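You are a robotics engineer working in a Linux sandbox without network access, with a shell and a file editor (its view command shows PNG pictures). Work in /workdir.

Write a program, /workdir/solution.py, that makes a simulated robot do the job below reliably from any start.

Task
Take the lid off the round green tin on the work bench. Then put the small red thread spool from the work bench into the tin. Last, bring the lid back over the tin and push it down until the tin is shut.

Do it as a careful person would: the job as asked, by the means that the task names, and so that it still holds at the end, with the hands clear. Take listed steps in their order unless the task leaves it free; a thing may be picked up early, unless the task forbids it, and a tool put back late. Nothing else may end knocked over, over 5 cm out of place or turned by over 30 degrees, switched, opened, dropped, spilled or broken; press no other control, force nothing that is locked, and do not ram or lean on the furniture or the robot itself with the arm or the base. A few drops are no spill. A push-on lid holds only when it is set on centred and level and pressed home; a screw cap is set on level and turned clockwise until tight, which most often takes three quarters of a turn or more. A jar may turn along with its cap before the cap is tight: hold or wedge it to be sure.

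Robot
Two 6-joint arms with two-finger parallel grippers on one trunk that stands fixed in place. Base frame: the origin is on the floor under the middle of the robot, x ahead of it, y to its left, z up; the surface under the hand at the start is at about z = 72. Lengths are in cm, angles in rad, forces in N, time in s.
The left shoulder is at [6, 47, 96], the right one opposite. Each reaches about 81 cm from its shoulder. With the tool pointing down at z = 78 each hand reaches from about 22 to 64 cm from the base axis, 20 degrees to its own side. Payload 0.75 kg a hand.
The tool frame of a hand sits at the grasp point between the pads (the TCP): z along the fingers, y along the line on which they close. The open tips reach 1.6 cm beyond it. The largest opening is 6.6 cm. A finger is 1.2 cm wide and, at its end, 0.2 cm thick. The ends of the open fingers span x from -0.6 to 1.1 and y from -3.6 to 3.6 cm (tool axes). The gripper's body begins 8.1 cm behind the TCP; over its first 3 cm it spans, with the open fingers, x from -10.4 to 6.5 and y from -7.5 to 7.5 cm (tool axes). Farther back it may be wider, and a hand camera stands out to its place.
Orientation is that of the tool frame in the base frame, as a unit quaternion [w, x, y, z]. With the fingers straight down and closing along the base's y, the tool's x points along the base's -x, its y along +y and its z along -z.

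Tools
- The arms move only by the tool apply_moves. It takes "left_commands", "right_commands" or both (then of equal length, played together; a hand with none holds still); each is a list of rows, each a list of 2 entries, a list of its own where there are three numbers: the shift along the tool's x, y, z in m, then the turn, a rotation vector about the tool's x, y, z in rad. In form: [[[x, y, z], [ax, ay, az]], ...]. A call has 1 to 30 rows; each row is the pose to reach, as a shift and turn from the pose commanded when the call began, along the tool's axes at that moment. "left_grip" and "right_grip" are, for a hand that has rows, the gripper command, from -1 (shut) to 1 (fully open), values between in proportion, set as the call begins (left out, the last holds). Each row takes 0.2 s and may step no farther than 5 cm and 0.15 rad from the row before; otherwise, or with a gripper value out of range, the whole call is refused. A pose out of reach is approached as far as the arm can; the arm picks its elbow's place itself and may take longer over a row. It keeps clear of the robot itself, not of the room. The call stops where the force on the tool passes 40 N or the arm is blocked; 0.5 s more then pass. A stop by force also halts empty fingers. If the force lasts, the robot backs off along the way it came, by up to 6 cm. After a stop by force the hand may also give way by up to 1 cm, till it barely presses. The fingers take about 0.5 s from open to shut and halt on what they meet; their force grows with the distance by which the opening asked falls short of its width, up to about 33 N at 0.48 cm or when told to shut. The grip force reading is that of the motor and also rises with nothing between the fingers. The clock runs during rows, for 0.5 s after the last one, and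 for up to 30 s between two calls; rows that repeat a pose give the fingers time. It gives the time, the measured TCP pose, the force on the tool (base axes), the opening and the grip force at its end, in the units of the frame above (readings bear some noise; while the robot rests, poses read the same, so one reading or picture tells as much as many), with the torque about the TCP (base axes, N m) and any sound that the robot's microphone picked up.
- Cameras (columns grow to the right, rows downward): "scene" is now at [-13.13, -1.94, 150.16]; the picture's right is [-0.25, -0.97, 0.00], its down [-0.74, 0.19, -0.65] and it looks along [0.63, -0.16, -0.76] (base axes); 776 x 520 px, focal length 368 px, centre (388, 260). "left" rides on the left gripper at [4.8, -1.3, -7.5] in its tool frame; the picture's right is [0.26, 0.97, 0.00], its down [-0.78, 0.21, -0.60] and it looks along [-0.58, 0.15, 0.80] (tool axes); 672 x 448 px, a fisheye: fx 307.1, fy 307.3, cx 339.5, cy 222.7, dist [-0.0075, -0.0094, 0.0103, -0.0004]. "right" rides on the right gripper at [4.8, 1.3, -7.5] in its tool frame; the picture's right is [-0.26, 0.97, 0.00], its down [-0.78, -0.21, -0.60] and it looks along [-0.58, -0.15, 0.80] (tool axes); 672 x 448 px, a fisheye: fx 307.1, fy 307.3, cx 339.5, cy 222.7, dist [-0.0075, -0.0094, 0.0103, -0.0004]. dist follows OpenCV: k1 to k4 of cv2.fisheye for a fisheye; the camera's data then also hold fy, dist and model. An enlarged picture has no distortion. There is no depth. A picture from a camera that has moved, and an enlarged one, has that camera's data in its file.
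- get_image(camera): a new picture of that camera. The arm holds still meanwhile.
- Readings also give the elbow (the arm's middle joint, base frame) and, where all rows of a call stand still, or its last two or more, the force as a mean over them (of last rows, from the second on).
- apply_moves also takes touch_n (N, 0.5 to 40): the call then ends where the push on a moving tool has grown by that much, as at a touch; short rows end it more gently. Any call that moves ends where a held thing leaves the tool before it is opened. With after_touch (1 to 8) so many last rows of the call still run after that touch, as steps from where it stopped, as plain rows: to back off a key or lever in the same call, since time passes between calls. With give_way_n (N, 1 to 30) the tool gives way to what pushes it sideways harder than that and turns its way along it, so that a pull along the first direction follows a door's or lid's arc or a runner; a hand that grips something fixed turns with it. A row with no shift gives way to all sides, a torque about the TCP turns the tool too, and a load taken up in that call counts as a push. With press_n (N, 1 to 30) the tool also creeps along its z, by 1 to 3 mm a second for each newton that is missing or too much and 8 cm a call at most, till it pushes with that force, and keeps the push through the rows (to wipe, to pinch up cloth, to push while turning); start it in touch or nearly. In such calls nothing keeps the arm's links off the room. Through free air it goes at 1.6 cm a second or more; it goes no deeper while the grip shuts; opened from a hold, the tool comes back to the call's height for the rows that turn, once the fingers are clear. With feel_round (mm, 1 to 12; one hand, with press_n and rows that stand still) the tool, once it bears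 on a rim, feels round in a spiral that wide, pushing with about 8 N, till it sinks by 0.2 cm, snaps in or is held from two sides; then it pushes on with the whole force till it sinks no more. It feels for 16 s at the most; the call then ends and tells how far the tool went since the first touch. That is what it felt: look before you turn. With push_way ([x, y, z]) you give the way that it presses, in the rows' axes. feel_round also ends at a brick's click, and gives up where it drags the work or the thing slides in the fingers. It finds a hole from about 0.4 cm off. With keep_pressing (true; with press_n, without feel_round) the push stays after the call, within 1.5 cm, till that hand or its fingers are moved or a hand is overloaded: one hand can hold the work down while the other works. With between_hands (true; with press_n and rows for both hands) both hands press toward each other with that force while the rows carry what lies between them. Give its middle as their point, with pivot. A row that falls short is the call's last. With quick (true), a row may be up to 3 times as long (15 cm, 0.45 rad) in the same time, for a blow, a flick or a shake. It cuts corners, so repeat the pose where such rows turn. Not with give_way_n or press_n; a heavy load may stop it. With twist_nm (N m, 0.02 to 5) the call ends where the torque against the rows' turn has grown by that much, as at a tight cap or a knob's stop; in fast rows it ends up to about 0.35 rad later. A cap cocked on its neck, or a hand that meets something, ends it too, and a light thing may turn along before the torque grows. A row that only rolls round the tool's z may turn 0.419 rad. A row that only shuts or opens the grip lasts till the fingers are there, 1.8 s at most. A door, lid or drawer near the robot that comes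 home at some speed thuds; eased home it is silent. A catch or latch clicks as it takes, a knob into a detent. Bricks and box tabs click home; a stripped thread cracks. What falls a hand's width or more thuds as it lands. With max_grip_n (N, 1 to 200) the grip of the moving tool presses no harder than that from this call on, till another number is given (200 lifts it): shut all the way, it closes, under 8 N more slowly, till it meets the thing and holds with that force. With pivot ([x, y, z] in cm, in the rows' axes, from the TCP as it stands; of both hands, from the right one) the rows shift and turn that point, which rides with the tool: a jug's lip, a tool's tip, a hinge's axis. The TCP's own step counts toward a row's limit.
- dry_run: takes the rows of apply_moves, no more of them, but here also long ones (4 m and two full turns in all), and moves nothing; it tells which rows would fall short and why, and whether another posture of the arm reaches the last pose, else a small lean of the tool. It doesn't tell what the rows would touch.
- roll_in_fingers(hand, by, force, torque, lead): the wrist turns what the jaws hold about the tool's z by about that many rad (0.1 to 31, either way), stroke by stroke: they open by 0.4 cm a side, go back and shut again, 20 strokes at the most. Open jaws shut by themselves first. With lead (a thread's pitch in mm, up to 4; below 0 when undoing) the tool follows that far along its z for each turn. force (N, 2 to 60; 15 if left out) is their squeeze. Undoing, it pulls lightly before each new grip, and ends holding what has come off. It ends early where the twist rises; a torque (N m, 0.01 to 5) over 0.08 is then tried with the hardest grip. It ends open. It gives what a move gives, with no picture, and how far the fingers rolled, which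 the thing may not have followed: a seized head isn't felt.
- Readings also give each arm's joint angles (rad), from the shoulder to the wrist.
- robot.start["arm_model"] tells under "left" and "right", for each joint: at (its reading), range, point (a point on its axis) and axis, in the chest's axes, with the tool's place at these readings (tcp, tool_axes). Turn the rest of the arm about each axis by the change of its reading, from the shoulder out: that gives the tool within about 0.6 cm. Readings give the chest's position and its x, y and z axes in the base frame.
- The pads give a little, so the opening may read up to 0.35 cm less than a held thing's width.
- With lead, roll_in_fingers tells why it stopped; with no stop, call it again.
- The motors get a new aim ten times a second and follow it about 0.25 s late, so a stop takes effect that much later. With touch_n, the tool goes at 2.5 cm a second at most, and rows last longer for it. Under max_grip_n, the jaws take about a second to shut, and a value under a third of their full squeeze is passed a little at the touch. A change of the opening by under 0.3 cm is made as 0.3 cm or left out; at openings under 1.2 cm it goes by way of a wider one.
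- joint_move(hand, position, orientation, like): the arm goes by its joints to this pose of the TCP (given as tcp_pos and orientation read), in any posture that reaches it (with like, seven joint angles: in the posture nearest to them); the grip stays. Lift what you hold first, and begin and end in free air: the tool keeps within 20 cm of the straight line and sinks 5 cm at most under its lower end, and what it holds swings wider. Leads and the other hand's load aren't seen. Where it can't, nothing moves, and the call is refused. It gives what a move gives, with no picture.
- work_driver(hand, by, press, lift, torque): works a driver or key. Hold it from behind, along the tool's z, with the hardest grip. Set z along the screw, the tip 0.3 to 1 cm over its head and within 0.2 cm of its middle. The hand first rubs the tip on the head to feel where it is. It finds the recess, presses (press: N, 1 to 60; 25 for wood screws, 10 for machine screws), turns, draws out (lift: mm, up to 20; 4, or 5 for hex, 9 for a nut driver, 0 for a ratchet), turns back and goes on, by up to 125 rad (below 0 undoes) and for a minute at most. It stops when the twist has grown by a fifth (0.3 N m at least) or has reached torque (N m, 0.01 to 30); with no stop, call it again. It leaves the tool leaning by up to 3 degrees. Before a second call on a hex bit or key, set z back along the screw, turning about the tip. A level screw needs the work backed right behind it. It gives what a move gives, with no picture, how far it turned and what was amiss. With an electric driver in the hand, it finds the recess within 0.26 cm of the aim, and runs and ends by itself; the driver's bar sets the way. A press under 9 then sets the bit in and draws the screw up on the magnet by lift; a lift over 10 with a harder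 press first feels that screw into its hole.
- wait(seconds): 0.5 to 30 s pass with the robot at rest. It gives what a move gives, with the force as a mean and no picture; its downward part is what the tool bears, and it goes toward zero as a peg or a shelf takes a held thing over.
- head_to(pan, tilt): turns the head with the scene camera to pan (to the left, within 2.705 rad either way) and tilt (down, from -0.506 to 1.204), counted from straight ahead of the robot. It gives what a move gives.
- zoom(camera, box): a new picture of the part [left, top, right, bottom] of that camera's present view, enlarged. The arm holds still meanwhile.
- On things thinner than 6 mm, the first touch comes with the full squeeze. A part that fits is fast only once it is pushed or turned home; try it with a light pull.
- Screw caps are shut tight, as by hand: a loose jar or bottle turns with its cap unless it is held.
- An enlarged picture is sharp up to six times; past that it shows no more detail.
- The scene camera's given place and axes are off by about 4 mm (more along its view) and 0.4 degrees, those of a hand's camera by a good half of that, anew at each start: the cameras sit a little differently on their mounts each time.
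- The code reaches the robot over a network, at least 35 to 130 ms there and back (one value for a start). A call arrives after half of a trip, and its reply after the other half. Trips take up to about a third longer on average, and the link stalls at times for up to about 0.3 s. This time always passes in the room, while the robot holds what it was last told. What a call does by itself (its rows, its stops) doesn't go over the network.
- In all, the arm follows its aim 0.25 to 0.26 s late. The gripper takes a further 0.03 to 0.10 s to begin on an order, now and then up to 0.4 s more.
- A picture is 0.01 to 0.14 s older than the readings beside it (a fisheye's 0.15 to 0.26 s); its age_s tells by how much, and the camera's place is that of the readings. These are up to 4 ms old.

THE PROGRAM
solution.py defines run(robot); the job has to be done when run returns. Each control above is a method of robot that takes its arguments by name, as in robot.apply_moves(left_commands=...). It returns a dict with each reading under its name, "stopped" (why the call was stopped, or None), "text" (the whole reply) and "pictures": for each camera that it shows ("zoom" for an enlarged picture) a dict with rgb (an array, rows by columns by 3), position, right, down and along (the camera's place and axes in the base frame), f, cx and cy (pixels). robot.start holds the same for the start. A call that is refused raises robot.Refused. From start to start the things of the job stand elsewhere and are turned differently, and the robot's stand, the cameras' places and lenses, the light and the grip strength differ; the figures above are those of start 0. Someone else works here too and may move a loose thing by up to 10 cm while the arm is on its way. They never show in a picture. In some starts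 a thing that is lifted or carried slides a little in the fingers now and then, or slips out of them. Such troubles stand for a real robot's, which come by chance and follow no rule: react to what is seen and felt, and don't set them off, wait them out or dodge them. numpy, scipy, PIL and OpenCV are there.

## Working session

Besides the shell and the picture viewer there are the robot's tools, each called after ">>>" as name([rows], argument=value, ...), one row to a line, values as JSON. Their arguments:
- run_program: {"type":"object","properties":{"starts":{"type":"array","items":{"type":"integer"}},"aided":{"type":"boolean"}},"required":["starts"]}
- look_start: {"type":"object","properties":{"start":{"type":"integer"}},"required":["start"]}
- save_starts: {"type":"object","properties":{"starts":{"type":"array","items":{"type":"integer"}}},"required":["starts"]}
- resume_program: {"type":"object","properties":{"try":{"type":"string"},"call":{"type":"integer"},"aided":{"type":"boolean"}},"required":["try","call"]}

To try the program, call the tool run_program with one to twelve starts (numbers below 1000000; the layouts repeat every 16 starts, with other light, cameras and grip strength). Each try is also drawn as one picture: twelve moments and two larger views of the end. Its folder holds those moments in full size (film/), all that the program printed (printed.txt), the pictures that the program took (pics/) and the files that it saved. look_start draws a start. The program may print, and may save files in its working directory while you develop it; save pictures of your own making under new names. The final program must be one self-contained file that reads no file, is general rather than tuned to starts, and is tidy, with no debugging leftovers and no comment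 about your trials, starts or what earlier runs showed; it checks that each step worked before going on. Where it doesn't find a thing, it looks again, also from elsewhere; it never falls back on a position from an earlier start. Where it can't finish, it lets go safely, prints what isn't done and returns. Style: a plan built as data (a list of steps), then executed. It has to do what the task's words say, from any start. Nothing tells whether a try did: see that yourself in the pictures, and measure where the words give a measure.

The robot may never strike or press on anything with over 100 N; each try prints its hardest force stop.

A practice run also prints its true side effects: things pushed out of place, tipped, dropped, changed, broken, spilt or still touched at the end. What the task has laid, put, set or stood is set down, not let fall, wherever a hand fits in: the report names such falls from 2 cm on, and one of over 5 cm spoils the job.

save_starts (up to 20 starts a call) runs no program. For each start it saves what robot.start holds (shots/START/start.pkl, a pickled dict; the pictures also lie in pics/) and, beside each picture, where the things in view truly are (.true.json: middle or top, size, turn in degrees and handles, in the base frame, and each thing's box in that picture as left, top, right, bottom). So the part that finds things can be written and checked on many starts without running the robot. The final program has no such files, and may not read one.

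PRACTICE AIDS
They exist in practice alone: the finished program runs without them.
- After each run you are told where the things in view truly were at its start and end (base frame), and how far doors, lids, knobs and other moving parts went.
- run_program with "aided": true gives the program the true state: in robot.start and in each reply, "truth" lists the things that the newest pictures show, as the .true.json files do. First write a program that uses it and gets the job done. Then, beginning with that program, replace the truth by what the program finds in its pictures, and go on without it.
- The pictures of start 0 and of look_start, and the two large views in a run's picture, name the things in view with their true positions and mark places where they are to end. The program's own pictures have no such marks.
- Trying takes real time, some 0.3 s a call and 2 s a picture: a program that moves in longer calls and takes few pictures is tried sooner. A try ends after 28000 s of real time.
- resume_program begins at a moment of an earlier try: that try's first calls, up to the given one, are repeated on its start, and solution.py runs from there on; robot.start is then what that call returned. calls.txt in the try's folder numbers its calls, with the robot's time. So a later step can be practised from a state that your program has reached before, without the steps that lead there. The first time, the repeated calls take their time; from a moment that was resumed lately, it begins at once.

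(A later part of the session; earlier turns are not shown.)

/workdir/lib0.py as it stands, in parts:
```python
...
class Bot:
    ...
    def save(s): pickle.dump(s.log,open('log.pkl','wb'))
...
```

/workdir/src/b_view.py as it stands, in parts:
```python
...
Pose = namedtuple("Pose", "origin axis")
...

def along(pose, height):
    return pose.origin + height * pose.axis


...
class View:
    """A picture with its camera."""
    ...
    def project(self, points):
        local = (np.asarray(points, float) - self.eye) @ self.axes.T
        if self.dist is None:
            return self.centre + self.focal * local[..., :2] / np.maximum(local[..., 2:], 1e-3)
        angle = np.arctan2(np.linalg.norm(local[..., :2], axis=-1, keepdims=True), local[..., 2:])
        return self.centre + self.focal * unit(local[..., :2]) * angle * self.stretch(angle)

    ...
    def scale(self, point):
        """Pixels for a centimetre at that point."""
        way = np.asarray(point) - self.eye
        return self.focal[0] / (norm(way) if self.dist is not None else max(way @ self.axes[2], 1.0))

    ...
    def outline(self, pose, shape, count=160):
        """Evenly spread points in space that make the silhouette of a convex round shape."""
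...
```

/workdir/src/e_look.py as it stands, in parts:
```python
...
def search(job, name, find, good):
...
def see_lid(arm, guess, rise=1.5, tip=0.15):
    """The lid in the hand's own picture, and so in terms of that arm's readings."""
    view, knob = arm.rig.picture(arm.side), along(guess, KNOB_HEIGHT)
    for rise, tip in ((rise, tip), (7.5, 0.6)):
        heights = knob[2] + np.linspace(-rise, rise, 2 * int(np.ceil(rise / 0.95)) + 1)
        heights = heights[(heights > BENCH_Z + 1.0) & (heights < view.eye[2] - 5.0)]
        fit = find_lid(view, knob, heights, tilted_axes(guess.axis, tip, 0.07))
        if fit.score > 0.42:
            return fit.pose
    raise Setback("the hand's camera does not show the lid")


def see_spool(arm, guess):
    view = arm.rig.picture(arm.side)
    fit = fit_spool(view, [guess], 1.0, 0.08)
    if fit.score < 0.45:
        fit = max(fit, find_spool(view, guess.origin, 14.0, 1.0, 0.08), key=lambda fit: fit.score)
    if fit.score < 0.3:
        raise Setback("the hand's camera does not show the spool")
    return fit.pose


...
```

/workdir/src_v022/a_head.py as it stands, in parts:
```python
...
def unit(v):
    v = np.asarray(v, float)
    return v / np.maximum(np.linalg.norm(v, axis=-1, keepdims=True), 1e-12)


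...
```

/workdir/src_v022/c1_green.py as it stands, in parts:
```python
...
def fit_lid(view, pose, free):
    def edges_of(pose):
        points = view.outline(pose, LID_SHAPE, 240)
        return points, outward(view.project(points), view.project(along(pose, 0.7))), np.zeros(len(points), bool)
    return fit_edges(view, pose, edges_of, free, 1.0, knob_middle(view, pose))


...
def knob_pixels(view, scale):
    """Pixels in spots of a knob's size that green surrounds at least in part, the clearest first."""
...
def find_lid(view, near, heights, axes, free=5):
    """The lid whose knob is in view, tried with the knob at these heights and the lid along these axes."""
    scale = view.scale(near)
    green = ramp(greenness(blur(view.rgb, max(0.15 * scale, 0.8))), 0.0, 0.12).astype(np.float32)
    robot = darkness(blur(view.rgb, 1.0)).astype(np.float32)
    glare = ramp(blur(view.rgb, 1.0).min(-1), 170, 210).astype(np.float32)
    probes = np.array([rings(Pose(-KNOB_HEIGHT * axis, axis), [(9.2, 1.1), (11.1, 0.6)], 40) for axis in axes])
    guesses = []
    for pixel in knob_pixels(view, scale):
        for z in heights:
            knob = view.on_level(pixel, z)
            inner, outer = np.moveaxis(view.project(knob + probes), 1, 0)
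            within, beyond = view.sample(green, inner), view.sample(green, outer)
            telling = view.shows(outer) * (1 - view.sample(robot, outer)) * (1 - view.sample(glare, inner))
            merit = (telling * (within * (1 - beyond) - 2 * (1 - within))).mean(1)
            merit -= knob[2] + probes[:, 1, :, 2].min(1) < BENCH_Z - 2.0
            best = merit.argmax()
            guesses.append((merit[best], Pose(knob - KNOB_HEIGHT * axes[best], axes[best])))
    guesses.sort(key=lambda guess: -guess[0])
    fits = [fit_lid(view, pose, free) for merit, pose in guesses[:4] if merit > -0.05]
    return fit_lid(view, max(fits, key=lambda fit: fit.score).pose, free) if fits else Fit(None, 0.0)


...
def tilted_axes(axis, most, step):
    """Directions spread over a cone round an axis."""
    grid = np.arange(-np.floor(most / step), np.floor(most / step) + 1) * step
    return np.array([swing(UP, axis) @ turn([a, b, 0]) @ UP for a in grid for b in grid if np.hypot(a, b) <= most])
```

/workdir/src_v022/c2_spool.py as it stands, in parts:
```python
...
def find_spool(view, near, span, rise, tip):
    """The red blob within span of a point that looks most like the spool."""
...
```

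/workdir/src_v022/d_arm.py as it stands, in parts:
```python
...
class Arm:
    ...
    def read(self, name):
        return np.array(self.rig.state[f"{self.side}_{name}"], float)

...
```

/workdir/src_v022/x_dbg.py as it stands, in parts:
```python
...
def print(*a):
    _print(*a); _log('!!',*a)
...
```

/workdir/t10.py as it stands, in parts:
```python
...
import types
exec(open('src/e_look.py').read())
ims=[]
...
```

>>> run_program(starts=[80,81,82,83,84,85,86,87,88,89,90,91], aided=true)

```text
start 80: the program ran to its end; ended at 125 s after 105 calls; force stops 0; side effects: none; picture: runs/025_start80/film.png
truly, at the start (base frame, cm): biscuit tin middle [38.2, 0.7, 76.2], turned -90.0 degrees; thread spool middle [46.4, 23.2, 74.1], turned 87.0 degrees; lid middle [38.2, 0.7, 80.8], turned -90.0 degrees; long wound shuttle middle [52.5, 23.8, 72.7], turned -88.0 degrees; kitchen scale tare button middle [52.7, -22.7, 73.9], slid to -0.0 (shut 0.0, open 0.2)
truly, at the end (base frame, cm): biscuit tin middle [38.0, 0.7, 76.2], turned -90.0 degrees; thread spool middle [37.5, 0.9, 74.5], turned 59.0 degrees; kitchen scale tare button middle [52.7, -22.7, 73.9], slid to -0.0 (shut 0.0, open 0.2); long wound shuttle middle [52.5, 23.8, 72.7], turned -88.0 degrees; threading hook middle [59.9, 43.7, 72.4], turned -78.0 degrees
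truly, parts that move: kitchen scale tare button slides from 0 (shut) to 2 (open) mm: -0 at the start, -0 to -0 on the way, -0 at the end
Trying to put the spool into the tin: the spool has moved.
Done: the spool is in the tin and the tin is shut.

start 81: the program ran to its end; ended at 163 s after 131 calls; force stops 0; side effects: none; picture: runs/025_start81/film.png
truly, at the start (base frame, cm): biscuit tin middle [46.4, -10.2, 76.2], turned -83.0 degrees; thread spool middle [46.2, 10.1, 74.1], turned 159.0 degrees; lid middle [46.4, -10.2, 80.8], turned -83.0 degrees; kitchen scale tare button middle [63.5, -31.8, 73.9], slid to -0.0 (shut 0.0, open 0.2); long wound shuttle middle [58.0, 14.4, 72.7], turned -82.0 degrees
truly, at the end (base frame, cm): biscuit tin middle [46.4, -10.2, 76.2], turned -83.0 degrees; thread spool middle [45.8, -10.3, 74.5], turned 149.0 degrees; lid middle [46.4, -10.2, 80.8], turned -80.0 degrees
truly, parts that move: kitchen scale tare button slides from 0 (shut) to 2 (open) mm: -0 at the start, -0 to -0 on the way, -0 at the end; top left pedestal drawer slides from 0 (shut) to 425 (open) mm: 0 at the start, 0 to 0 on the way, 0 at the end; top right pedestal drawer slides from 0 (shut) to 425 (open) mm: 0 at the start, 0 to 0 on the way, 0 at the end; second right pedestal drawer slides from 0 (shut) to 425 (open) mm: 0 at the start, 0 to 0 on the way, 0 at the end; second left pedestal drawer slides from 0 (shut) to 425 (open) mm: 0 at the start, 0 to 0 on the way, 0 at the end
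Trying to put the spool into the tin: the spool has moved.
Done: the spool is in the tin and the tin is shut.

start 82: the program ran to its end; ended at 119 s after 98 calls; force stops 1, the hardest at 40 N; side effects: none; picture: runs/025_start82/film.png
truly, at the start (base frame, cm): biscuit tin middle [39.5, -7.7, 76.2], turned -94.0 degrees; thread spool middle [27.9, 10.6, 74.1], turned -32.0 degrees; lid middle [39.5, -7.7, 80.8], turned -94.0 degrees; kitchen scale tare button middle [52.3, -32.0, 73.9], slid to -0.0 (shut 0.0, open 0.2)
truly, at the end (base frame, cm): biscuit tin middle [39.5, -7.4, 76.2], turned -94.0 degrees; thread spool middle [39.3, -7.8, 74.5], turned -53.0 degrees; kitchen scale tare button middle [52.3, -32.0, 73.9], slid to -0.0 (shut 0.0, open 0.2); lid middle [39.5, -7.4, 80.8], turned -94.0 degrees
truly, parts that move: kitchen scale tare button slides from 0 (shut) to 2 (open) mm: -0 at the start, -0 to -0 on the way, -0 at the end; top left pedestal drawer slides from 0 (shut) to 425 (open) mm: 0 at the start, 0 to 0 on the way, 0 at the end
Done: the spool is in the tin and the tin is shut.

start 83: the program ran to its end; ended at 226 s after 182 calls; force stops 0; side effects: none; picture: runs/025_start83/film.png
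truly, at the start (base frame, cm): biscuit tin middle [43.5, -0.8, 76.2], turned -84.0 degrees; thread spool middle [45.8, 16.1, 74.1], turned 55.0 degrees; lid middle [43.5, -0.8, 80.8], turned -84.0 degrees; kitchen scale tare button middle [60.4, -22.6, 73.9], slid to -0.0 (shut 0.0, open 0.2); long wound shuttle middle [55.3, 23.6, 72.7], turned -82.0 degrees; kitchen scale middle [68.4, -16.1, 72.9], turned -84.0 degrees; weaving comb middle [63.7, 21.9, 72.5], turned -91.0 degrees; threading hook middle [60.5, 44.3, 72.4], turned -72.0 degrees
truly, at the end (base frame, cm): biscuit tin middle [43.6, -0.5, 76.2], turned -83.0 degrees; thread spool middle [43.4, 0.2, 74.5], turned 21.0 degrees; long wound shuttle middle [55.3, 23.6, 72.7], turned -82.0 degrees
truly, parts that move: kitchen scale tare button slides from 0 (shut) to 2 (open) mm: -0 at the start, -0 to -0 on the way, -0 at the end; top left pedestal drawer slides from 0 (shut) to 425 (open) mm: 0 at the start, 0 to 0 on the way, 0 at the end; second left pedestal drawer slides from 0 (shut) to 425 (open) mm: 0 at the start, 0 to 0 on the way, 0 at the end; top right pedestal drawer slides from 0 (shut) to 425 (open) mm: 0 at the start, 0 to 0 on the way, 0 at the end; second right pedestal drawer slides from 0 (shut) to 425 (open) mm: 0 at the start, 0 to 0 on the way, 0 at the end
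Trying to put the spool into the tin: the spool has moved.
Trying to shut the tin: the hand's camera does not show the lid.
Trying to shut the tin: the hand's camera does not show the lid.
Trying to shut the tin: the hand's camera does not show the lid.
Done: the spool is in the tin and the tin is shut.

start 84: the program ran to its end; ended at 125 s after 96 calls; force stops 0; side effects: none; picture: runs/025_start84/film.png
truly, at the start (base frame, cm): biscuit tin middle [40.8, -3.4, 76.2], turned -85.0 degrees; thread spool middle [38.0, 33.0, 74.1], turned 18.0 degrees; lid middle [40.8, -3.4, 80.8], turned -85.0 degrees
truly, at the end (base frame, cm): biscuit tin middle [40.8, -3.3, 76.2], turned -85.0 degrees; thread spool middle [40.4, -2.1, 74.5], turned -14.0 degrees; kitchen scale tare button middle [57.1, -25.7, 73.9], slid to -0.0 (shut 0.0, open 0.2); long wound shuttle middle [53.4, 20.7, 72.7], turned -84.0 degrees; threading hook middle [59.3, 41.1, 72.4], turned -73.0 degrees; lid middle [40.8, -3.3, 80.8], turned -85.0 degrees
truly, parts that move: kitchen scale tare button slides from 0 (shut) to 2 (open) mm: -0 at the start, -0 to -0 on the way, -0 at the end; top left pedestal drawer slides from 0 (shut) to 425 (open) mm: 0 at the start, 0 to 0 on the way, 0 at the end; top right pedestal drawer slides from 0 (shut) to 425 (open) mm: 0 at the start, 0 to 0 on the way, 0 at the end; second right pedestal drawer slides from 0 (shut) to 425 (open) mm: 0 at the start, 0 to 0 on the way, 0 at the end
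Done: the spool is in the tin and the tin is shut.

start 85: the program ran to its end; ended at 111 s after 92 calls; force stops 0; side effects: none; picture: runs/025_start85/film.png
truly, at the start (base frame, cm): biscuit tin middle [40.8, -3.9, 76.2], turned -87.0 degrees; thread spool middle [46.3, 19.4, 74.1], turned 44.0 degrees; lid middle [40.8, -3.9, 80.8], turned -87.0 degrees; kitchen scale tare button middle [56.5, -26.5, 73.9], slid to -0.0 (shut 0.0, open 0.2); long wound shuttle middle [53.9, 19.9, 72.7], turned -85.0 degrees; kitchen scale middle [64.8, -20.5, 72.9], turned -87.0 degrees; weaving comb middle [62.2, 17.7, 72.5], turned -94.0 degrees
truly, at the end (base frame, cm): biscuit tin middle [40.8, -3.8, 76.2], turned -87.0 degrees; thread spool middle [40.2, -2.9, 74.5], turned 25.0 degrees; kitchen scale tare button middle [56.5, -26.5, 73.9], slid to -0.0 (shut 0.0, open 0.2); lid middle [40.8, -3.8, 80.8], turned -85.0 degrees; threading hook middle [60.2, 40.2, 72.4], turned -75.0 degrees; long wound shuttle middle [53.9, 19.9, 72.7], turned -85.0 degrees
truly, parts that move: kitchen scale tare button slides from 0 (shut) to 2 (open) mm: -0 at the start, -0 to -0 on the way, -0 at the end; top left pedestal drawer slides from 0 (shut) to 425 (open) mm: 0 at the start, 0 to 0 on the way, 0 at the end; top right pedestal drawer slides from 0 (shut) to 425 (open) mm: 0 at the start, 0 to 0 on the way, 0 at the end; second right pedestal drawer slides from 0 (shut) to 425 (open) mm: 0 at the start, 0 to 0 on the way, 0 at the end
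Done: the spool is in the tin and the tin is shut.

start 86: the program ran to its end; ended at 198 s after 153 calls; force stops 0; side effects: none; picture: runs/025_start86/film.png
truly, at the start (base frame, cm): biscuit tin middle [39.5, -7.4, 76.2], turned -87.0 degrees; thread spool middle [35.7, 19.2, 74.1], turned 26.0 degrees; lid middle [39.5, -7.4, 80.8], turned -87.0 degrees; kitchen scale tare button middle [55.0, -30.2, 73.9], slid to -0.0 (shut 0.0, open 0.2); kitchen scale middle [63.3, -24.3, 72.9], turned -87.0 degrees; long wound shuttle middle [52.9, 16.3, 72.7], turned -86.0 degrees
truly, at the end (base frame, cm): biscuit tin middle [39.6, -7.5, 76.2], turned -87.0 degrees; thread spool middle [39.6, -7.6, 74.5], turned 28.0 degrees; lid middle [39.6, -7.5, 80.8], turned -83.0 degrees; kitchen scale tare button middle [55.0, -30.2, 73.9], slid to -0.0 (shut 0.0, open 0.2); threading hook middle [59.5, 36.5, 72.4], turned -75.0 degrees
truly, parts that move: kitchen scale tare button slides from 0 (shut) to 2 (open) mm: -0 at the start, -0 to -0 on the way, -0 at the end; top right pedestal drawer slides from 0 (shut) to 425 (open) mm: 0 at the start, 0 to 0 on the way, 0 at the end
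Trying to shut the tin: the lid slipped out of the fingers.
Trying to shut the tin: the lid slipped out of the fingers.
Done: the spool is in the tin and the tin is shut.

start 87: the program ran to its end; ended at 168 s after 133 calls; force stops 0; side effects: none; picture: runs/025_start87/film.png
truly, at the start (base frame, cm): biscuit tin middle [46.4, -7.1, 76.2], turned -91.0 degrees; thread spool middle [36.6, 19.6, 74.1], turned 5.0 degrees; lid middle [46.4, -7.1, 80.8], turned -91.0 degrees; long wound shuttle middle [61.4, 15.6, 72.7], turned -90.0 degrees; kitchen scale tare button middle [60.2, -30.9, 73.9], slid to -0.0 (shut 0.0, open 0.2)
truly, at the end (base frame, cm): biscuit tin middle [46.0, -7.2, 76.2], turned -91.0 degrees; thread spool middle [45.9, -7.2, 74.5], turned 4.0 degrees; lid middle [46.0, -7.2, 80.8], turned -90.0 degrees; kitchen scale tare button middle [60.2, -30.9, 73.9], slid to -0.0 (shut 0.0, open 0.2)
truly, parts that move: kitchen scale tare button slides from 0 (shut) to 2 (open) mm: -0 at the start, -0 to -0 on the way, -0 at the end; top left pedestal drawer slides from 0 (shut) to 425 (open) mm: 0 at the start, 0 to 0 on the way, 0 at the end; second left pedestal drawer slides from 0 (shut) to 425 (open) mm: 0 at the start, 0 to 0 on the way, 0 at the end; top right pedestal drawer slides from 0 (shut) to 425 (open) mm: 0 at the start, 0 to 0 on the way, 0 at the end; second right pedestal drawer slides from 0 (shut) to 425 (open) mm: 0 at the start, 0 to 0 on the way, 0 at the end
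Trying to put the spool into the tin: the hand's camera does not show the spool.
Done: the spool is in the tin and the tin is shut.

start 88: the program ran to its end; ended at 167 s after 142 calls; force stops 0; side effects: none; picture: runs/025_start88/film.png
truly, at the start (base frame, cm): biscuit tin middle [41.9, -11.7, 76.2], turned -92.0 degrees; thread spool middle [34.6, 12.2, 74.1], turned -22.0 degrees; lid middle [41.9, -11.7, 80.8], turned -92.0 degrees; long wound shuttle middle [57.3, 10.7, 72.7], turned -91.0 degrees
truly, at the end (base frame, cm): biscuit tin middle [41.9, -11.4, 76.2], turned -92.0 degrees; thread spool middle [41.3, -12.3, 74.5], turned -41.0 degrees; lid middle [41.9, -11.4, 80.8], turned -94.0 degrees; kitchen scale tare button middle [55.3, -35.8, 73.9], slid to -0.0 (shut 0.0, open 0.2)
truly, parts that move: kitchen scale tare button slides from 0 (shut) to 2 (open) mm: -0 at the start, -0 to -0 on the way, -0 at the end; top left pedestal drawer slides from 0 (shut) to 425 (open) mm: 0 at the start, 0 to 0 on the way, 0 at the end; second left pedestal drawer slides from 0 (shut) to 425 (open) mm: 0 at the start, 0 to 0 on the way, 0 at the end; top right pedestal drawer slides from 0 (shut) to 425 (open) mm: 0 at the start, 0 to 0 on the way, 0 at the end
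Trying to put the spool into the tin: the spool has moved.
Trying to shut the tin: the lid slipped out of the fingers.
Trying to shut the tin: the lid slipped out of the fingers.
Done: the spool is in the tin and the tin is shut.

start 89: the program ran to its end; ended at 118 s after 97 calls; force stops 0; side effects: none; picture: runs/025_start89/film.png
truly, at the start (base frame, cm): biscuit tin middle [40.9, -0.8, 76.2], turned -87.0 degrees; thread spool middle [29.8, 16.5, 74.1], turned 155.0 degrees; lid middle [40.9, -0.8, 80.8], turned -87.0 degrees; long wound shuttle middle [54.3, 22.8, 72.7], turned -86.0 degrees; weaving comb middle [62.6, 20.5, 72.5], turned -94.0 degrees; kitchen scale tare button middle [56.4, -23.6, 73.9], slid to -0.0 (shut 0.0, open 0.2); kitchen scale middle [64.8, -17.7, 72.9], turned -87.0 degrees; pick-up stick middle [69.9, 25.0, 72.2], turned -89.0 degrees
truly, at the end (base frame, cm): biscuit tin middle [40.8, -0.9, 76.2], turned -87.0 degrees; thread spool middle [40.1, -0.6, 74.5], turned 158.0 degrees; long wound shuttle middle [54.3, 22.8, 72.7], turned -86.0 degrees; kitchen scale tare button middle [56.4, -23.6, 73.9], slid to -0.0 (shut 0.0, open 0.2)
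truly, parts that move: kitchen scale tare button slides from 0 (shut) to 2 (open) mm: -0 at the start, -0 to -0 on the way, -0 at the end; top left pedestal drawer slides from 0 (shut) to 425 (open) mm: 0 at the start, 0 to 0 on the way, 0 at the end; top right pedestal drawer slides from 0 (shut) to 425 (open) mm: 0 at the start, 0 to 0 on the way, 0 at the end; second right pedestal drawer slides from 0 (shut) to 425 (open) mm: 0 at the start, 0 to 0 on the way, 0 at the end
Done: the spool is in the tin and the tin is shut.

start 90: the program ran to its end; ended at 158 s after 120 calls; force stops 0; side effects: none; picture: runs/025_start90/film.png
truly, at the start (base frame, cm): biscuit tin middle [45.5, -10.1, 76.2], turned -89.0 degrees; thread spool middle [35.8, 15.0, 74.1], turned -117.0 degrees; lid middle [45.5, -10.1, 80.8], turned -89.0 degrees; kitchen scale tare button middle [60.4, -33.3, 73.9], slid to -0.0 (shut 0.0, open 0.2)
truly, at the end (base frame, cm): biscuit tin middle [45.3, -10.1, 76.2], turned -89.0 degrees; thread spool middle [45.5, -10.3, 74.5], turned -126.0 degrees; lid middle [45.3, -10.1, 80.8], turned -88.0 degrees; kitchen scale tare button middle [60.4, -33.3, 73.9], slid to -0.0 (shut 0.0, open 0.2)
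truly, parts that move: kitchen scale tare button slides from 0 (shut) to 2 (open) mm: -0 at the start, -0 to -0 on the way, -0 at the end; top left pedestal drawer slides from 0 (shut) to 425 (open) mm: 0 at the start, 0 to 0 on the way, 0 at the end; second left pedestal drawer slides from 0 (shut) to 425 (open) mm: 0 at the start, 0 to 0 on the way, 0 at the end; top right pedestal drawer slides from 0 (shut) to 425 (open) mm: 0 at the start, 0 to 0 on the way, 0 at the end; second right pedestal drawer slides from 0 (shut) to 425 (open) mm: 0 at the start, 0 to 0 on the way, 0 at the end
Done: the spool is in the tin and the tin is shut.

start 91: the program ran to its end; ended at 120 s after 98 calls; force stops 1, the hardest at 40 N; side effects: none; picture: runs/025_start91/film.png
truly, at the start (base frame, cm): biscuit tin middle [37.1, -1.8, 76.2], turned -90.0 degrees; thread spool middle [30.0, 12.1, 74.1], turned 120.0 degrees; lid middle [37.1, -1.8, 80.8], turned -90.0 degrees; kitchen scale tare button middle [51.6, -25.2, 73.9], slid to -0.0 (shut 0.0, open 0.2); kitchen scale middle [60.2, -19.7, 72.9], turned -90.0 degrees; long wound shuttle middle [51.4, 21.3, 72.7], turned -88.0 degrees
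truly, at the end (base frame, cm): biscuit tin middle [37.0, -1.8, 76.2], turned -90.0 degrees; thread spool middle [36.2, -0.8, 74.5], turned 121.0 degrees; kitchen scale tare button middle [51.6, -25.2, 73.9], slid to -0.0 (shut 0.0, open 0.2); long wound shuttle middle [51.4, 21.3, 72.7], turned -88.0 degrees; threading hook middle [58.8, 41.2, 72.4], turned -78.0 degrees; lid middle [37.0, -1.8, 80.8], turned -89.0 degrees
truly, parts that move: kitchen scale tare button slides from 0 (shut) to 2 (open) mm: -0 at the start, -0 to -0 on the way, -0 at the end
Done: the spool is in the tin and the tin is shut.
```

```bash
cd /workdir && cat > show.sh <<'E'
#!/bin/bash
sed -E 's/ ld \[[^]]*\]//;s/np.float64//g; s/([0-9]\.[0-9][0-9])[0-9]+/\1/g; s/ +/ /g; s/\[ /[/g; s/ \]/]/g' | cut -c1-${1:-190}
E
chmod +x show.sh; for s in 80 83 89; do grep -B5 "== tin_is_shut" runs/025_start$s/dbg.txt | tail -3 | head -1 | ./show.sh; done; awk '/== spool_is_in_tin/{n++} n>=2' runs/025_start83/dbg.txt | sed 's/ S\[.*//' | ./show.sh | head -64
```

```text
 101 move r t 120.3 p [38.83 0.65 89.08] e [-0.03 0.1 0.08] F [-4 -6 -6] o 4.59 L[38. 0.7 79.12]/0 T[38. 0.7 72.]/0 S[37.5 0.9 74.5]/0
 178 move r t 221.0 p [43.62 -1.15 88.6] e [-0.12 -0.12 -0.4] F [-2 -2 -9] o 4.59 L[43.6 -0.5 79.12]/0 T[43.6 -0.5 72.]/0 S[43.4 0.2 74.5]/0
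 93 move r t 113.3 p [40.24 -0.49 88.37] e [-0.13 -0.16 -0.63] F [-2 -2 -8] o 4.6 L[40.8 -0.9 79.12]/0 T[40.8 -0.9 72.]/0 S[40.1 -0.6 74.5]/0
== spool_is_in_tin
 * fit_tin scene 0.93 [43.91 -0.49 72.] tilt [0. 0.] 0.0s
 * find_spool scene 0.69 [44.11 0.28 74.15] tilt [-0.32 -0.02] 0.2s
== -> True
== locate_lid
 * find_lid scene 0.93 [44.57 -23.42 72.] tilt [0. 0.] 0.2s
== grip_lid
 78 grip r t 92.8 p [29.73 -38.25 105.21] F [2 2 -8] o 4.59 L[43.9 -23.6 72.02]/0 T[43.4 -0.8 72.]/0
 79 move r t 96.0 p [41.31 -25.28 82.91] e [-0.01 0.13 -0.13] F [-11 -8 3] o 4.59 L[43.9 -23.6 72.02]/0 T[43.4 -0.8 72.]/0
 * find_lid hand 0.97 [43.99 -23.88 71.77] tilt [1.24 0.76] 0.2s
 81 move r t 97.8 p [43.67 -24.17 78.35] e [0.15 -0. -0.04] F [-12 -6 5] o 4.59 L[43.9 -23.6 72.02]/0 T[43.4 -0.8 72.]/0
 * find_lid hand 0.86 [44.04 -23.97 71.85] tilt [0.8 0.43] 0.2s
 83 move r t 99.2 p [44.29 -23.81 76.14] e [0.11 0.07 0.05] F [-10 -6 6] o 4.59 L[43.9 -23.6 72.02]/0 T[43.4 -0.8 72.]/0
 * find_lid hand 0.84 [44.04 -23.94 71.85] tilt [0.82 0.41] 0.3s
 85 nudge r t 100.8 p [44.31 -23.74 75.81] e [0.04 0.08 0.] F [-6 -3 6] o 4.59 L[43.9 -23.6 72.02]/0 T[43.4 -0.8 72.]/0
 86 grip r t 102.3 p [44.31 -23.75 75.81] F [-7 -4 4] o 2.0 L[43.9 -23.5 72.02]/0 T[43.4 -0.8 72.]/0
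 * find_lid hand 0.38 [42.33 -23.18 71.94] tilt [-4.37 6.] 0.2s
 * find_lid hand 0.37 [42.33 -23.17 71.95] tilt [-4.31 5.93] 0.3s
!! Trying to shut the tin: the hand's camera does not show the lid.
 88 move r t 105.8 p [44.26 -23.78 85.96] e [-0.05 -0.03 -0.04] F [-1 -1 -12] o 2.0 L[43.9 -23.6 82.22]/0 T[43.4 -0.8 72.]/0
 89 move r t 106.9 p [44.45 -23.66 86.05] e [0.14 0.09 0.05] F [0 -1 -4] o 2.0 L[44.1 -23.4 82.32]/1 T[43.4 -0.8 72.]/0
 90 move r t 109.1 p [44.3 -23.74 77.01] e [-0.01 0.01 0.] F [4 2 5] o 2.0 L[43.9 -23.5 73.22]/1 T[43.4 -0.8 72.]/0
 91 nudge r t 110.3 p [44.28 -23.73 76.39] e [-0.03 0.02 -0.04] F [-2 -1 5] o 2.0 L[43.9 -23.5 72.62]/1 T[43.4 -0.8 72.]/0
 92 nudge r t 111.5 p [44.29 -23.72 75.81] e [-0.02 0.03 0.] F [-3 -2 7] o 2.0 L[43.9 -23.5 72.02]/0 T[43.4 -0.8 72.]/0
 93 nudge r t 112.6 p [44.39 -23.7 75.77] e [0.08 0.05 0.54] F [-10 -8 17] o 2.0 L[44. -23.4 72.02]/0 T[43.4 -0.8 72.]/0
 94 nudge r t 113.9 p [44.4 -23.71 75.77] e [0.09 0.04 0.] F [-10 -7 18] o 2.0 L[44. -23.4 72.02]/0 T[43.4 -0.8 72.]/0
 95 relax r t 115.1 p [44.39 -23.69 75.76] F [5 4 -1] o 2.0 L[44. -23.4 72.02]/0 T[43.4 -0.8 72.]/0
 96 grip r t 117.1 p [44.36 -23.73 75.75] F [-2 -2 -1] o 4.59 L[44. -23.4 72.02]/0 T[43.4 -0.8 72.]/0
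 97 move r t 119.5 p [44.14 -23.8 89.17] e [-0.22 -0.07 0.17] F [-2 0 -10] o 4.59 L[44. -23.4 72.02]/0 T[43.4 -0.8 72.]/0
 98 move r t 122.4 p [29.98 -38.2 105.1] e [-0.04 -0.19 0.12] F [0 1 -9] o 4.59 L[44. -23.4 72.02]/0 T[43.4 -0.8 72.]/0
== tin_is_shut
 * find_lid scene 0.94 [44.61 -23.25 72.] tilt [0. 0.] 0.2s
 * fit_tin scene 0.93 [43.91 -0.48 72.] tilt [0. 0.] 0.0s
== -> False
== locate_lid
 * find_lid scene 0.94 [44.61 -23.25 72.] tilt [0. 0.] 0.1s
== grip_lid
 102 grip r t 124.3 p [29.94 -38.22 105.12] F [0 1 -9] o 4.59 L[44. -23.4 72.02]/0 T[43.4 -0.8 72.]/0
 103 move r t 127.5 p [41.31 -25.2 82.79] e [-0.05 0.06 -0.25] F [-10 -7 3] o 4.59 L[44. -23.4 72.02]/0 T[43.4 -0.8 72.]/0
 * find_lid hand 0.99 [44.07 -23.71 71.79] tilt [1.1 0.76] 0.2s
 105 move r t 129.4 p [43.63 -24.11 78.33] e [0.04 -0.11 -0.08] F [-11 -7 6] o 4.59 L[44. -23.4 72.02]/0 T[43.4 -0.8 72.]/0
 * find_lid hand 0.85 [44.1 -23.76 71.86] tilt [0.87 0.41] 0.2s
 107 move r t 130.8 p [44.2 -23.66 76.08] e [-0.05 0.02 -0.02] F [-11 -6 6] o 4.59 L[44. -23.4 72.02]/0 T[43.4 -0.8 72.]/0
 * find_lid hand 0.8 [44.09 -23.74 71.85] tilt [0.74 0.36] 0.3s
 109 grip r t 132.8 p [44.26 -23.65 76.02] F [-8 -5 5] o 2.0 L[44. -23.3 72.02]/0 T[43.4 -0.8 72.]/0
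 * find_lid hand 0.33 [42.25 -22.96 72.02] tilt [-5.22 5.97] 0.3s
 * find_lid hand 0.32 [42.3 -22.96 72.02] tilt [-5.1 5.83] 0.3s
!! Trying to shut the tin: the hand's camera does not show the lid.
 111 move r t 136.0 p [44.13 -23.78 86.02] e [-0.13 -0.13 0.02] F [-1 -1 -10] o 1.97 L[43.8 -23.5 82.02]/0 T[43.4 -0.8 72.]/0
 112 move r t 137.2 p [44.2 -23.56 85.88] e [-0.06 0.09 -0.12] F [-12 -8 -1] o 1.97 L[43.9 -23.3 81.82]/0 T[43.4 -0.8 72.]/0
 113 move r t 139.4 p [44.48 -23.63 77.2] e [0.22 0.02 -0.02] F [2 3 5] o 1.97 L[44.2 -23.3 73.22]/0 T[43.4 -0.8 72.]/0
 114 nudge r t 140.5 p [44.23 -23.68 76.58] e [-0.03 -0.03 -0.04] F [-5 -3 4] o 1.97 L[43.9 -23.4 72.52]/1 T[43.4 -0.8 72.]/0
 115 nudge r t 141.7 p [44.33 -23.58 76.11] e [0.07 0.07 0.11] F [-2 -2 7] o 1.97 L[44. -23.2 72.12]/0 T[43.4 -0.8 72.]/0
 116 nudge r t 142.9 p [44.38 -23.51 76.02] e [0.12 0.14 0.49] F [-7 -4 15] o 1.97 L[44. -23.2 72.02]/0 T[43.4 -0.8 72.]/0
 117 nudge r t 144.1 p [44.38 -23.53 76.02] e [0.12 0.12 0.] F [-12 -6 18] o 1.97 L[44. -23.2 72.02]/0 T[43.4 -0.8 72.]/0
 118 relax r t 145.2 p [44.37 -23.5 76.01] F [-2 0 -1] o 1.97 L[44. -23.2 72.02]/0 T[43.4 -0.8 72.]/0
 119 grip r t 146.8 p [44.36 -23.49 76.01] F [-2 0 -2] o 4.59 L[44. -23.2 72.02]/0 T[43.4 -0.8 72.]/0
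 120 move r t 149.2 p [44.33 -23.64 89.18] e [-0.03 -0.15 0.18] F [-1 -2 -10] o 4.59 L[44. -23.2 72.02]/0 T[43.4 -0.8 72.]/0
 121 move r t 152.1 p [29.76 -38.08 105.26] e [-0.26 -0.07 0.28] F [0 1 -9] o 4.59 L[44. -23.2 72.02]/0 T[43.4 -0.8 72.]/0
== tin_is_shut
 * find_lid scene 0.93 [44.68 -23.04 72.] tilt [0. 0.] 0.1s
 * fit_tin scene 0.92 [43.91 -0.49 72.] tilt [0. 0.] 0.0s
== -> False
== locate_lid
```

```bash
cd /workdir && for s in 82 91; do grep -m1 -B9 -A3 "stopped in" runs/025_start$s/dbg.txt | sed 's/ S\[.*//' | sed -E 's/ ld \[[^]]*\]//;s/np.float64//g; s/([0-9]\.[0-9][0-9])[0-9]+/\1/g; s/ +/ /g; s/\[ /[/g; s/ \]/]/g' | cut -c1-190; echo; done
```

```text
-- ease_lid_on
 82 nudge r t 100.2 p [40.58 -7.32 85.2] e [0.18 -0.04 -0.22] F [-3 -2 3] o 1.98 L[39.5 -7.5 81.42]/0 T[39.4 -7.6 72.]/0
 83 nudge r t 101.4 p [40.39 -7.28 85.17] e [-0.05 0.02 -0.03] F [2 2 -2] o 1.98 L[39.3 -7.4 81.42]/1 T[39.4 -7.6 72.]/0
 84 nudge r t 102.6 p [40.39 -7.26 84.39] e [-0.08 0.02 -0.1] F [-7 -9 2] o 1.98 L[39.3 -7.4 80.62]/1 T[39.4 -7.6 72.]/0
 85 nudge r t 103.8 p [40.46 -7.31 83.63] e [-0.01 -0.05 -0.08] F [-5 -7 2] o 1.98 L[39.4 -7.5 79.82]/2 T[39.4 -7.6 72.]/0
 86 nudge r t 104.9 p [40.52 -7.23 83.19] e [0.06 0.04 0.23] F [3 3 4] o 2.0 L[39.5 -7.4 79.42]/1 T[39.4 -7.5 72.]/0
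 87 nudge r t 106.1 p [40.56 -7.18 82.97] e [0.1 0.09 0.46] F [0 -1 8] o 1.98 L[39.5 -7.4 79.22]/0 T[39.5 -7.5 72.]/0
 88 nudge r t 107.3 p [40.54 -7.26 82.89] e [0.07 -0. -0.08] F [-5 -8 13] o 1.98 heard: snap L[39.5 -7.4 79.12]/0 T[39.5 -7.4 72.]/0
== push_lid_home
 89 grip r t 108.1 p [40.78 -7.53 82.79] F [-7 -8 -2] o 3.01 stops so far: 1, the hardest at 40 N stopped in row 1 (right hand): the force on the tool passed its limit at 40 N (the readings 
 90 press r t 109.3 p [40.73 -7.3 82.7] F [6 7 6] o 3.01 stops so far: 1, the hardest at 40 N L[39.4 -7.4 79.12]/0 T[39.4 -7.4 72.]/0
 91 press r t 110.5 p [40.76 -7.24 82.71] F [6 6 14] o 2.99 stops so far: 1, the hardest at 40 N L[39.4 -7.4 79.12]/0 T[39.4 -7.4 72.]/0
 92 press r t 111.7 p [40.77 -7.22 82.7] F [4 4 19] o 2.97 stops so far: 1, the hardest at 40 N L[39.5 -7.4 79.12]/0 T[39.5 -7.4 72.]/0

 * fit_tin scene 0.83 [36. -2.43 72.] tilt [0. 0.] 0.0s
-- ease_lid_on
 82 nudge r t 100.9 p [37.19 -1.4 85.27] e [-0.09 -0.04 -0.27] F [-10 -14 0] o 1.98 L[36.7 -2. 81.32]/1 T[36.8 -2. 72.]/0
 83 nudge r t 102.2 p [37.39 -1.29 84.4] e [0.13 0.08 -0.16] F [-8 -14 1] o 1.98 L[36.9 -2. 80.52]/1 T[36.8 -2. 72.]/0
 84 nudge r t 103.4 p [37.35 -1.32 83.75] e [0.07 0.02 0.07] F [-2 0 4] o 1.98 L[36.9 -2. 79.82]/1 T[36.8 -2. 72.]/0
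 85 nudge r t 104.8 p [37.36 -1.33 83.02] e [0.06 -0.01 -0.01] F [-13 -21 2] o 1.98 heard: snap L[36.9 -2. 79.12]/0 T[36.9 -2. 72.]/0
 86 nudge r t 106.0 p [37.39 -1.3 83.01] e [0.07 0.01 0.71] F [-18 -28 8] o 1.98 L[36.9 -1.9 79.12]/0 T[36.9 -1.9 72.]/0
 87 nudge r t 107.2 p [37.4 -1.31 83.] e [0.05 -0. -0.01] F [-14 -19 11] o 1.98 L[36.9 -1.9 79.12]/0 T[36.9 -1.9 72.]/0
== push_lid_home
 88 grip r t 108.1 p [37.47 -1.45 82.49] F [10 15 2] o 3.88 stops so far: 1, the hardest at 40 N stopped in row 1 (right hand): the force on the tool passed its limit at 40 N (the readings a
 89 press r t 109.2 p [37.49 -1.41 82.47] F [13 20 8] o 3.88 stops so far: 1, the hardest at 40 N L[36.9 -1.9 79.12]/0 T[36.9 -1.9 72.]/0
 90 press r t 110.4 p [37.52 -1.34 82.48] F [9 12 14] o 3.88 stops so far: 1, the hardest at 40 N L[36.9 -1.9 79.12]/0 T[36.9 -1.9 72.]/0
 91 press r t 111.6 p [37.54 -1.3 82.48] F [-10 -18 15] o 3.88 stops so far: 1, the hardest at 40 N L[36.9 -1.9 79.12]/0 T[36.9 -1.9 72.]/0
```

```bash
cd /workdir && python3 - <<'E'
import re,glob,numpy as np
R=[]
for f in sorted(glob.glob('runs/01[59]*/dbg.txt')+glob.glob('runs/02*/dbg.txt')):
    L=[l for l in open(f).read().split('\n') if not l.startswith('  *')]
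    for i,l in enumerate(L):
        if l.startswith('== push_lid_home'):
            g=lambda l,k:np.array(re.search(' '+k+r' \[([^\]]*)\]',l).group(1).split(),float)
            R.append((g(L[i-1],'F')[2],g(L[i-1],'ld')[1],g(L[i-1],'p')[2]-g(L[i+1],'p')[2],g(L[i-1],'p')[2]-g(L[i+3],'p')[2],'stopped in' in L[i+1]))
R=np.array(R);np.set_printoptions(precision=2,suppress=True,linewidth=200);print(R.T)
E
ls runs/025_start83/pics | grep right.png | tr '\n' ' '
```

```text
[[15.   14.   13.   14.   14.   13.   10.   14.   11.   12.   14.   10.    9.   13.   12.   12.   14.   11.   10.   10.   10.    9.   14.    6.   16.   11.   13.    7.   12.   11.   12.   12.
  13.   12.   10.   12.   14.   11.   15.   12.    8.   11.  ]
 [46.   40.   45.   44.   44.   44.   44.   41.   43.   41.   43.   41.   41.   42.   41.   39.   45.   42.   46.   34.   43.   43.   43.   38.   45.   45.   43.   37.   42.   42.   42.   43.
  43.   41.   39.   43.   46.   42.   46.   37.   39.   42.  ]
 [ 0.35 -0.03  0.47  0.44  0.98 -0.01 -0.01  0.    0.61 -0.01  0.2   0.01  0.1   0.48  0.01  0.49 -0.01 -0.01  0.52 -0.13  0.04  0.    0.04  0.2   0.4   0.79  0.21  0.02 -0.05 -0.05  0.26 -0.02
   0.1   0.01 -0.02  0.61  0.   -0.06  0.19 -0.03  0.28  0.51]
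 [-1.74 -6.07 -2.19 -1.68 -1.03 -2.46  0.88 -3.25  0.62  0.73 -3.28  0.6  -2.91  0.49  0.68  0.53 -3.35 -2.67  0.55 -3.23 -3.45 -2.83 -3.12  0.23 -3.1   0.81 -3.2   0.03  0.03 -2.96 -2.79 -2.94
   0.18 -2.59  0.68 -3.02 -3.24 -2.7  -3.11 -2.61 -3.45  0.52]
 [ 0.    0.    0.    0.    0.    0.    0.    0.    0.    0.    0.    0.    0.    0.    0.    0.    0.    0.    0.    0.    0.    0.    0.    0.    0.    0.    0.    0.    0.    0.    0.    0.
   1.    0.    0.    0.    0.    0.    0.    0.    0.    1.  ]]
000_right.png 013_right.png 015_right.png 017_right.png 020_right.png 024_right.png 028_right.png 096_right.png 099_right.png 101_right.png 104_right.png 125_right.png 127_right.png 129_right.png 131_right.png 151_right.png 153_right.png 156_right.png 160_right.png 180_right.png 182_right.png 184_right.png 187_right.png 191_right.png 193_right.png 
```

```bash
cd /workdir && cat > /tmp/lib.py <<'E'
import re,glob,json,numpy as np,types,os,cv2
from PIL import Image
np.set_printoptions(precision=2,suppress=True,linewidth=200)
def load():
    m=types.ModuleType('m'); exec(''.join(open('/workdir/src/'+f+'.py').read() for f in 'a_head b_view c1_green c2_spool d_arm e_look f_steps g_plan'.split()),m.__dict__); return m
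m=load()
def view(f):
    d=json.load(open(f[:-4]+'.json')); d['rgb']=np.array(Image.open(f).convert('RGB')); return m.View(d)
E
cat > /tmp/k83.py <<'E'
import sys;sys.path.insert(0,'/tmp')
from lib import *
ims=[]
for n in (101,104):
    v=view(f'/workdir/runs/025_start83/pics/{n}_right.png')
    g=m.Pose(np.array([44.04,-23.94,71.85]),m.unit([0.014,0.007,1]))
    knob=m.along(g,m.KNOB_HEIGHT)
    px=m.knob_pixels(v,v.scale(knob)); print(px,v.project(knob))
    f=m.fit_lid(v,g,5); print(f)
    im=np.clip(v.rgb,0,255).astype(np.uint8).copy()
    for p in px: cv2.circle(im,tuple(p.astype(int)),4,(255,0,0),-1)
    for p in v.project(v.outline(f.pose,m.LID_SHAPE,100)): cv2.circle(im,tuple(p.astype(int)),1,(255,0,255),-1)
    ims.append(im)
Image.fromarray(np.hstack(ims)).save('/tmp/k83.png')
E
python3 /tmp/k83.py
```

```text
[array([598.78,  93.7 ]), array([250.03, 213.96]), array([326.2 , 169.86]), array([374.3 , 113.74]), array([626.84, 189.91]), array([45.6,  1.5])] [331.91 166.08]
Fit(pose=Pose(origin=array([ 44.05, -23.93,  71.85]), axis=array([0.02, 0.01, 1.  ])), score=0.8390804597701149)
[array([393.93, 125.47]), array([608.7 ,  92.43]), array([670.65, 307.2 ]), array([42.87,  1.57]), array([563.27, 208.07]), array([583.92, 249.38])] [330.99 173.38]
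Fit(pose=Pose(origin=array([ 43.96, -23.86,  72.  ]), axis=array([0.01, 0.01, 1.  ])), score=0.7380952380952381)
```

View /tmp/k83.png

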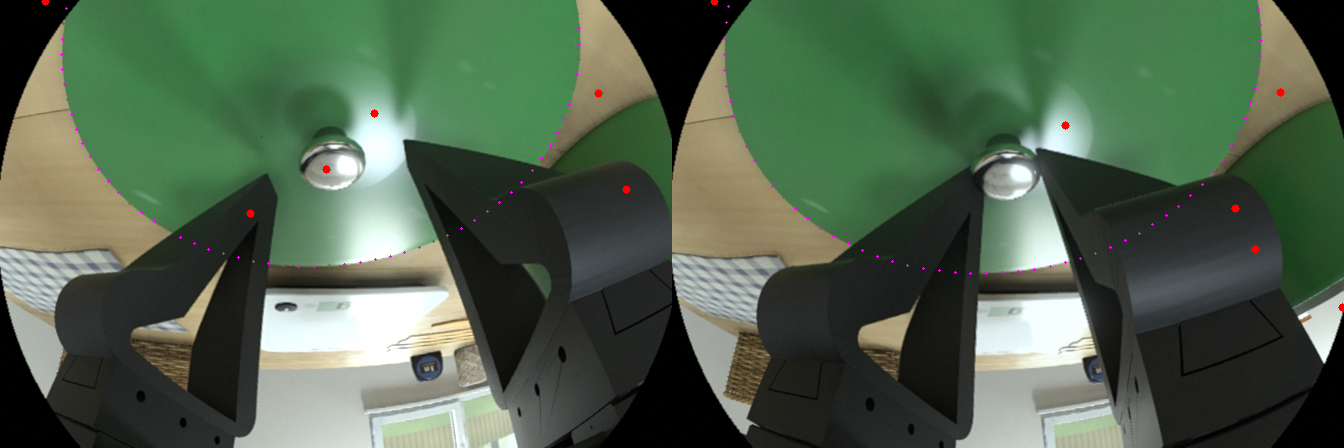

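```bash
cd /workdir && python3 - <<'E'
p='src/e_look.py'; s=open(p).read()
s=s.replace('''        fit = find_lid(view, knob, heights, tilted_axes(guess.axis, tip, 0.07))
''','''        fit = best_of([find_lid(view, knob, heights, tilted_axes(guess.axis, tip, 0.07)), fit_lid(view, guess, 5)])
''')
s=s.replace("fit = max(fit, find_spool(view, guess.origin, 14.0, 1.0, 0.08), key=lambda fit: fit.score)","fit = best_of([fit, find_spool(view, guess.origin, 14.0, 1.0, 0.08)])")
open(p,'w').write(s)
p='src/c1_green.py'; s=open(p).read()
s=s.replace("for pixel in knob_pixels(view, scale):","for pixel in [*knob_pixels(view, scale), view.project(near)]:")
s=s.replace("max(fits, key=lambda fit: fit.score).pose","best_of(fits).pose")
s=s.replace('"""The lid whose knob is in view, tried with','"""The lid whose knob is in view or at the expected point, tried with').replace("tried with the knob at these heights and the lid along these axes.","tried at these heights and along these axes.")
open(p,'w').write(s)
p='src/b_view.py'; s=open(p).read()
s=s.replace('''def along(pose, height):''','''def best_of(fits):
    return max(fits, key=lambda fit: fit.score)


def along(pose, height):''')
open(p,'w').write(s)
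E
for s in 86 88; do awk '/== spool_is_in_tin/{n++} /== locate_lid/{if(n)p=1} p' runs/025_start$s/dbg.txt | sed 's/ S\[.*//' | ./show.sh | grep -B7 -A2 "^!! Trying"; echo; done; grep -B8 "does not show the spool" runs/025_start87/dbg.txt | sed 's/ L\[[^]]*\]\/[0-9]*//' | ./show.sh
```

```text
 94 move r t 126.3 p [38.44 -31.76 76.34] e [0.03 0.04 0.11] F [3 0 6] o 4.44 L[37.8 -31.7 72.02]/0 T[39.6 -7.5 72.]/0
 * find_lid hand 0.9 [37.94 -32.08 72.16] tilt [0.81 -0.74] 0.3s
 96 nudge r t 127.9 p [38.45 -31.9 75.96] e [0.05 0.03 -0.04] F [-2 -1 7] o 4.44 L[37.8 -31.7 72.02]/0 T[39.6 -7.5 72.]/0
 97 grip r t 129.5 p [38.43 -31.92 75.93] F [-5 -1 8] o 1.97 L[37.9 -32. 72.02]/0 T[39.6 -7.5 72.]/0
 * find_lid hand 0.89 [38.09 -32.29 72.18] tilt [0.59 -0.72] 0.2s
== set_lid_on_tin
 99 move r t 132.2 p [38.57 -32.04 78.58] e [0.11 -0.09 0.15] F [-1 1 0] o 0.0 stopped in row 5 (right hand): the held thing left the tool; L[38.1 -32.1 72.02]/0 T[39.6 -7.5 72.]/0
!! Trying to shut the tin: the lid slipped out of the fingers.
 100 grip r t 134.0 p [38.58 -32.04 78.58] F [2 1 0] o 4.58 L[38.1 -32.1 72.02]/0 T[39.6 -7.5 72.]/0
 101 move r t 136.1 p [38.51 -32.13 88.86] e [-0.07 -0.09 -0.14] F [0 0 -9] o 4.58 L[38.1 -32.1 72.02]/0 T[39.6 -7.5 72.]/0
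--
 111 move r t 146.8 p [38.72 -32.37 76.15] e [-0.02 -0.16 -0.1] F [2 1 5] o 4.58 L[38.1 -32.1 72.02]/0 T[39.6 -7.5 72.]/0
 * find_lid hand 0.89 [38.26 -32.42 72.09] tilt [0.78 -0.74] 0.2s
 113 grip r t 148.8 p [38.71 -32.42 76.02] F [1 1 6] o 2.0 L[38.2 -32.4 72.02]/0 T[39.6 -7.5 72.]/0
 * find_lid hand 0.95 [38.4 -32.74 72.19] tilt [0.72 -0.7] 0.3s
== set_lid_on_tin
 115 move r t 150.9 p [38.75 -32.4 78.67] e [0.01 0.05 0.15] F [-2 0 -11] o 2.0 L[38.3 -32.4 74.62]/0 T[39.6 -7.5 72.]/0
 116 move r t 153.1 p [38.92 -32.46 85.34] e [0.07 0.04 -1.67] F [3 1 1] o 0.0 stopped in row 5 (right hand): the held thing left the tool; L[38.4 -32.6 72.02]/0 T[39.6 -7.5 72.]/0
!! Trying to shut the tin: the lid slipped out of the fingers.
 117 grip r t 154.9 p [38.92 -32.46 85.34] F [1 1 0] o 4.61 L[38.4 -32.6 72.02]/0 T[39.6 -7.5 72.]/0
 118 move r t 156.1 p [38.85 -32.43 88.86] e [-0.07 0.03 -0.14] F [0 0 -10] o 4.61 L[38.4 -32.6 72.02]/0 T[39.6 -7.5 72.]/0

 85 move r t 102.4 p [40.57 -34.66 75.67] e [0.06 -0.02 -0.12] F [-10 -4 6] o 4.44 L[40.2 -34.4 72.02]/0 T[41.8 -11.6 72.]/0
 * find_lid hand 0.84 [40.06 -34.83 71.66] tilt [2.68 1.78] 0.2s
 87 grip r t 104.2 p [40.66 -34.66 75.67] F [-12 -4 4] o 2.0 L[40.2 -34.4 72.02]/0 T[41.8 -11.6 72.]/0
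 * find_lid hand 0.91 [40.02 -34.86 71.81] tilt [2.75 1.78] 0.2s
== set_lid_on_tin
 89 move r t 106.1 p [40.66 -34.64 78.09] e [-0.12 -0.06 -0.08] F [-2 -1 -12] o 2.0 L[40.2 -34.4 74.52]/0 T[41.8 -11.6 72.]/0
 90 move r t 108.5 p [40.91 -34.36 86.3] e [-0.2 -0.01 -1.17] F [2 2 1] o 0.0 stopped in row 7 (right hand): the held thing left the tool; L[40.2 -34. 72.02]/0 T[41.8 -11.6 72.]/0
!! Trying to shut the tin: the lid slipped out of the fingers.
 91 grip r t 110.2 p [40.91 -34.36 86.29] F [2 1 1] o 4.62 L[40.2 -34. 72.02]/0 T[41.8 -11.6 72.]/0
 92 move r t 111.4 p [40.74 -34.42 88.75] e [-0.17 -0.06 -0.25] F [-1 0 -9] o 4.62 L[40.2 -34. 72.02]/0 T[41.8 -11.6 72.]/0
--
 102 move r t 121.9 p [40.61 -34.4 75.71] e [0.04 -0.12 -0.06] F [-12 -3 6] o 4.62 L[40.2 -34. 72.02]/0 T[41.8 -11.6 72.]/0
 * find_lid hand 0.84 [40.06 -34.49 71.64] tilt [2.75 1.73] 0.2s
 104 grip r t 123.7 p [40.68 -34.34 75.63] F [-9 -2 4] o 2.0 L[40.3 -34.1 72.02]/0 T[41.8 -11.6 72.]/0
 * find_lid hand 0.93 [40.08 -34.52 71.81] tilt [2.74 1.76] 0.2s
== set_lid_on_tin
 106 move r t 125.6 p [40.72 -34.3 78.08] e [-0.08 -0.04 -0.05] F [-1 -1 -12] o 2.0 L[40.3 -34. 74.52]/0 T[41.8 -11.6 72.]/0
 107 move r t 127.9 p [41.08 -34. 85.86] e [-0.09 0.01 -1.55] F [2 1 1] o 0.0 stopped in row 6 (right hand): the held thing left the tool; L[40.4 -33.8 72.02]/0 T[41.8 -11.6 72.]/0
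!! Trying to shut the tin: the lid slipped out of the fingers.
 108 grip r t 129.4 p [41.08 -34. 85.86] F [1 1 1] o 4.59 L[40.4 -33.8 72.02]/0 T[41.8 -11.6 72.]/0
 109 move r t 130.6 p [40.92 -34.02 88.76] e [-0.16 -0.02 -0.24] F [0 0 -10] o 4.59 L[40.4 -33.8 72.02]/0 T[41.8 -11.6 72.]/0

 way right ((-8.06, (-5.61)), WayIn(lean=(0.40), height=4.3, short=(0.0)))
-- pass_spool_on
 41 grip l t 47.3 p [30.07 38.21 105.2] F [9 -3 3] o 5.22 T[46. -7.3 72.]/0 S[36.6 19.6 74.1]/0
 42 move l t 50.3 p [32.77 22.63 85.07] e [-0.34 0.04 -0.57] F [-7 8 3] o 5.22 T[46. -7.3 72.]/0 S[36.6 19.6 74.1]/0
 * fit_spool hand 0.75 [36.57 20.05 73.79] tilt [0.21 1.05] 0.0s
 44 move l t 52.2 p [35.92 20.52 79.24] e [-0.2 0.07 -0.23] F [-10 7 5] o 5.22 T[46. -7.3 72.]/0 S[35.2 12.3 74.1]/0
 * fit_spool hand 0.0 [40.14 18.11 69.8] tilt [-11.33 6.96] 0.1s
 * find_spool hand 0.0 None 0.0s
!! Trying to put the spool into the tin: the hand's camera does not show the spool.
```

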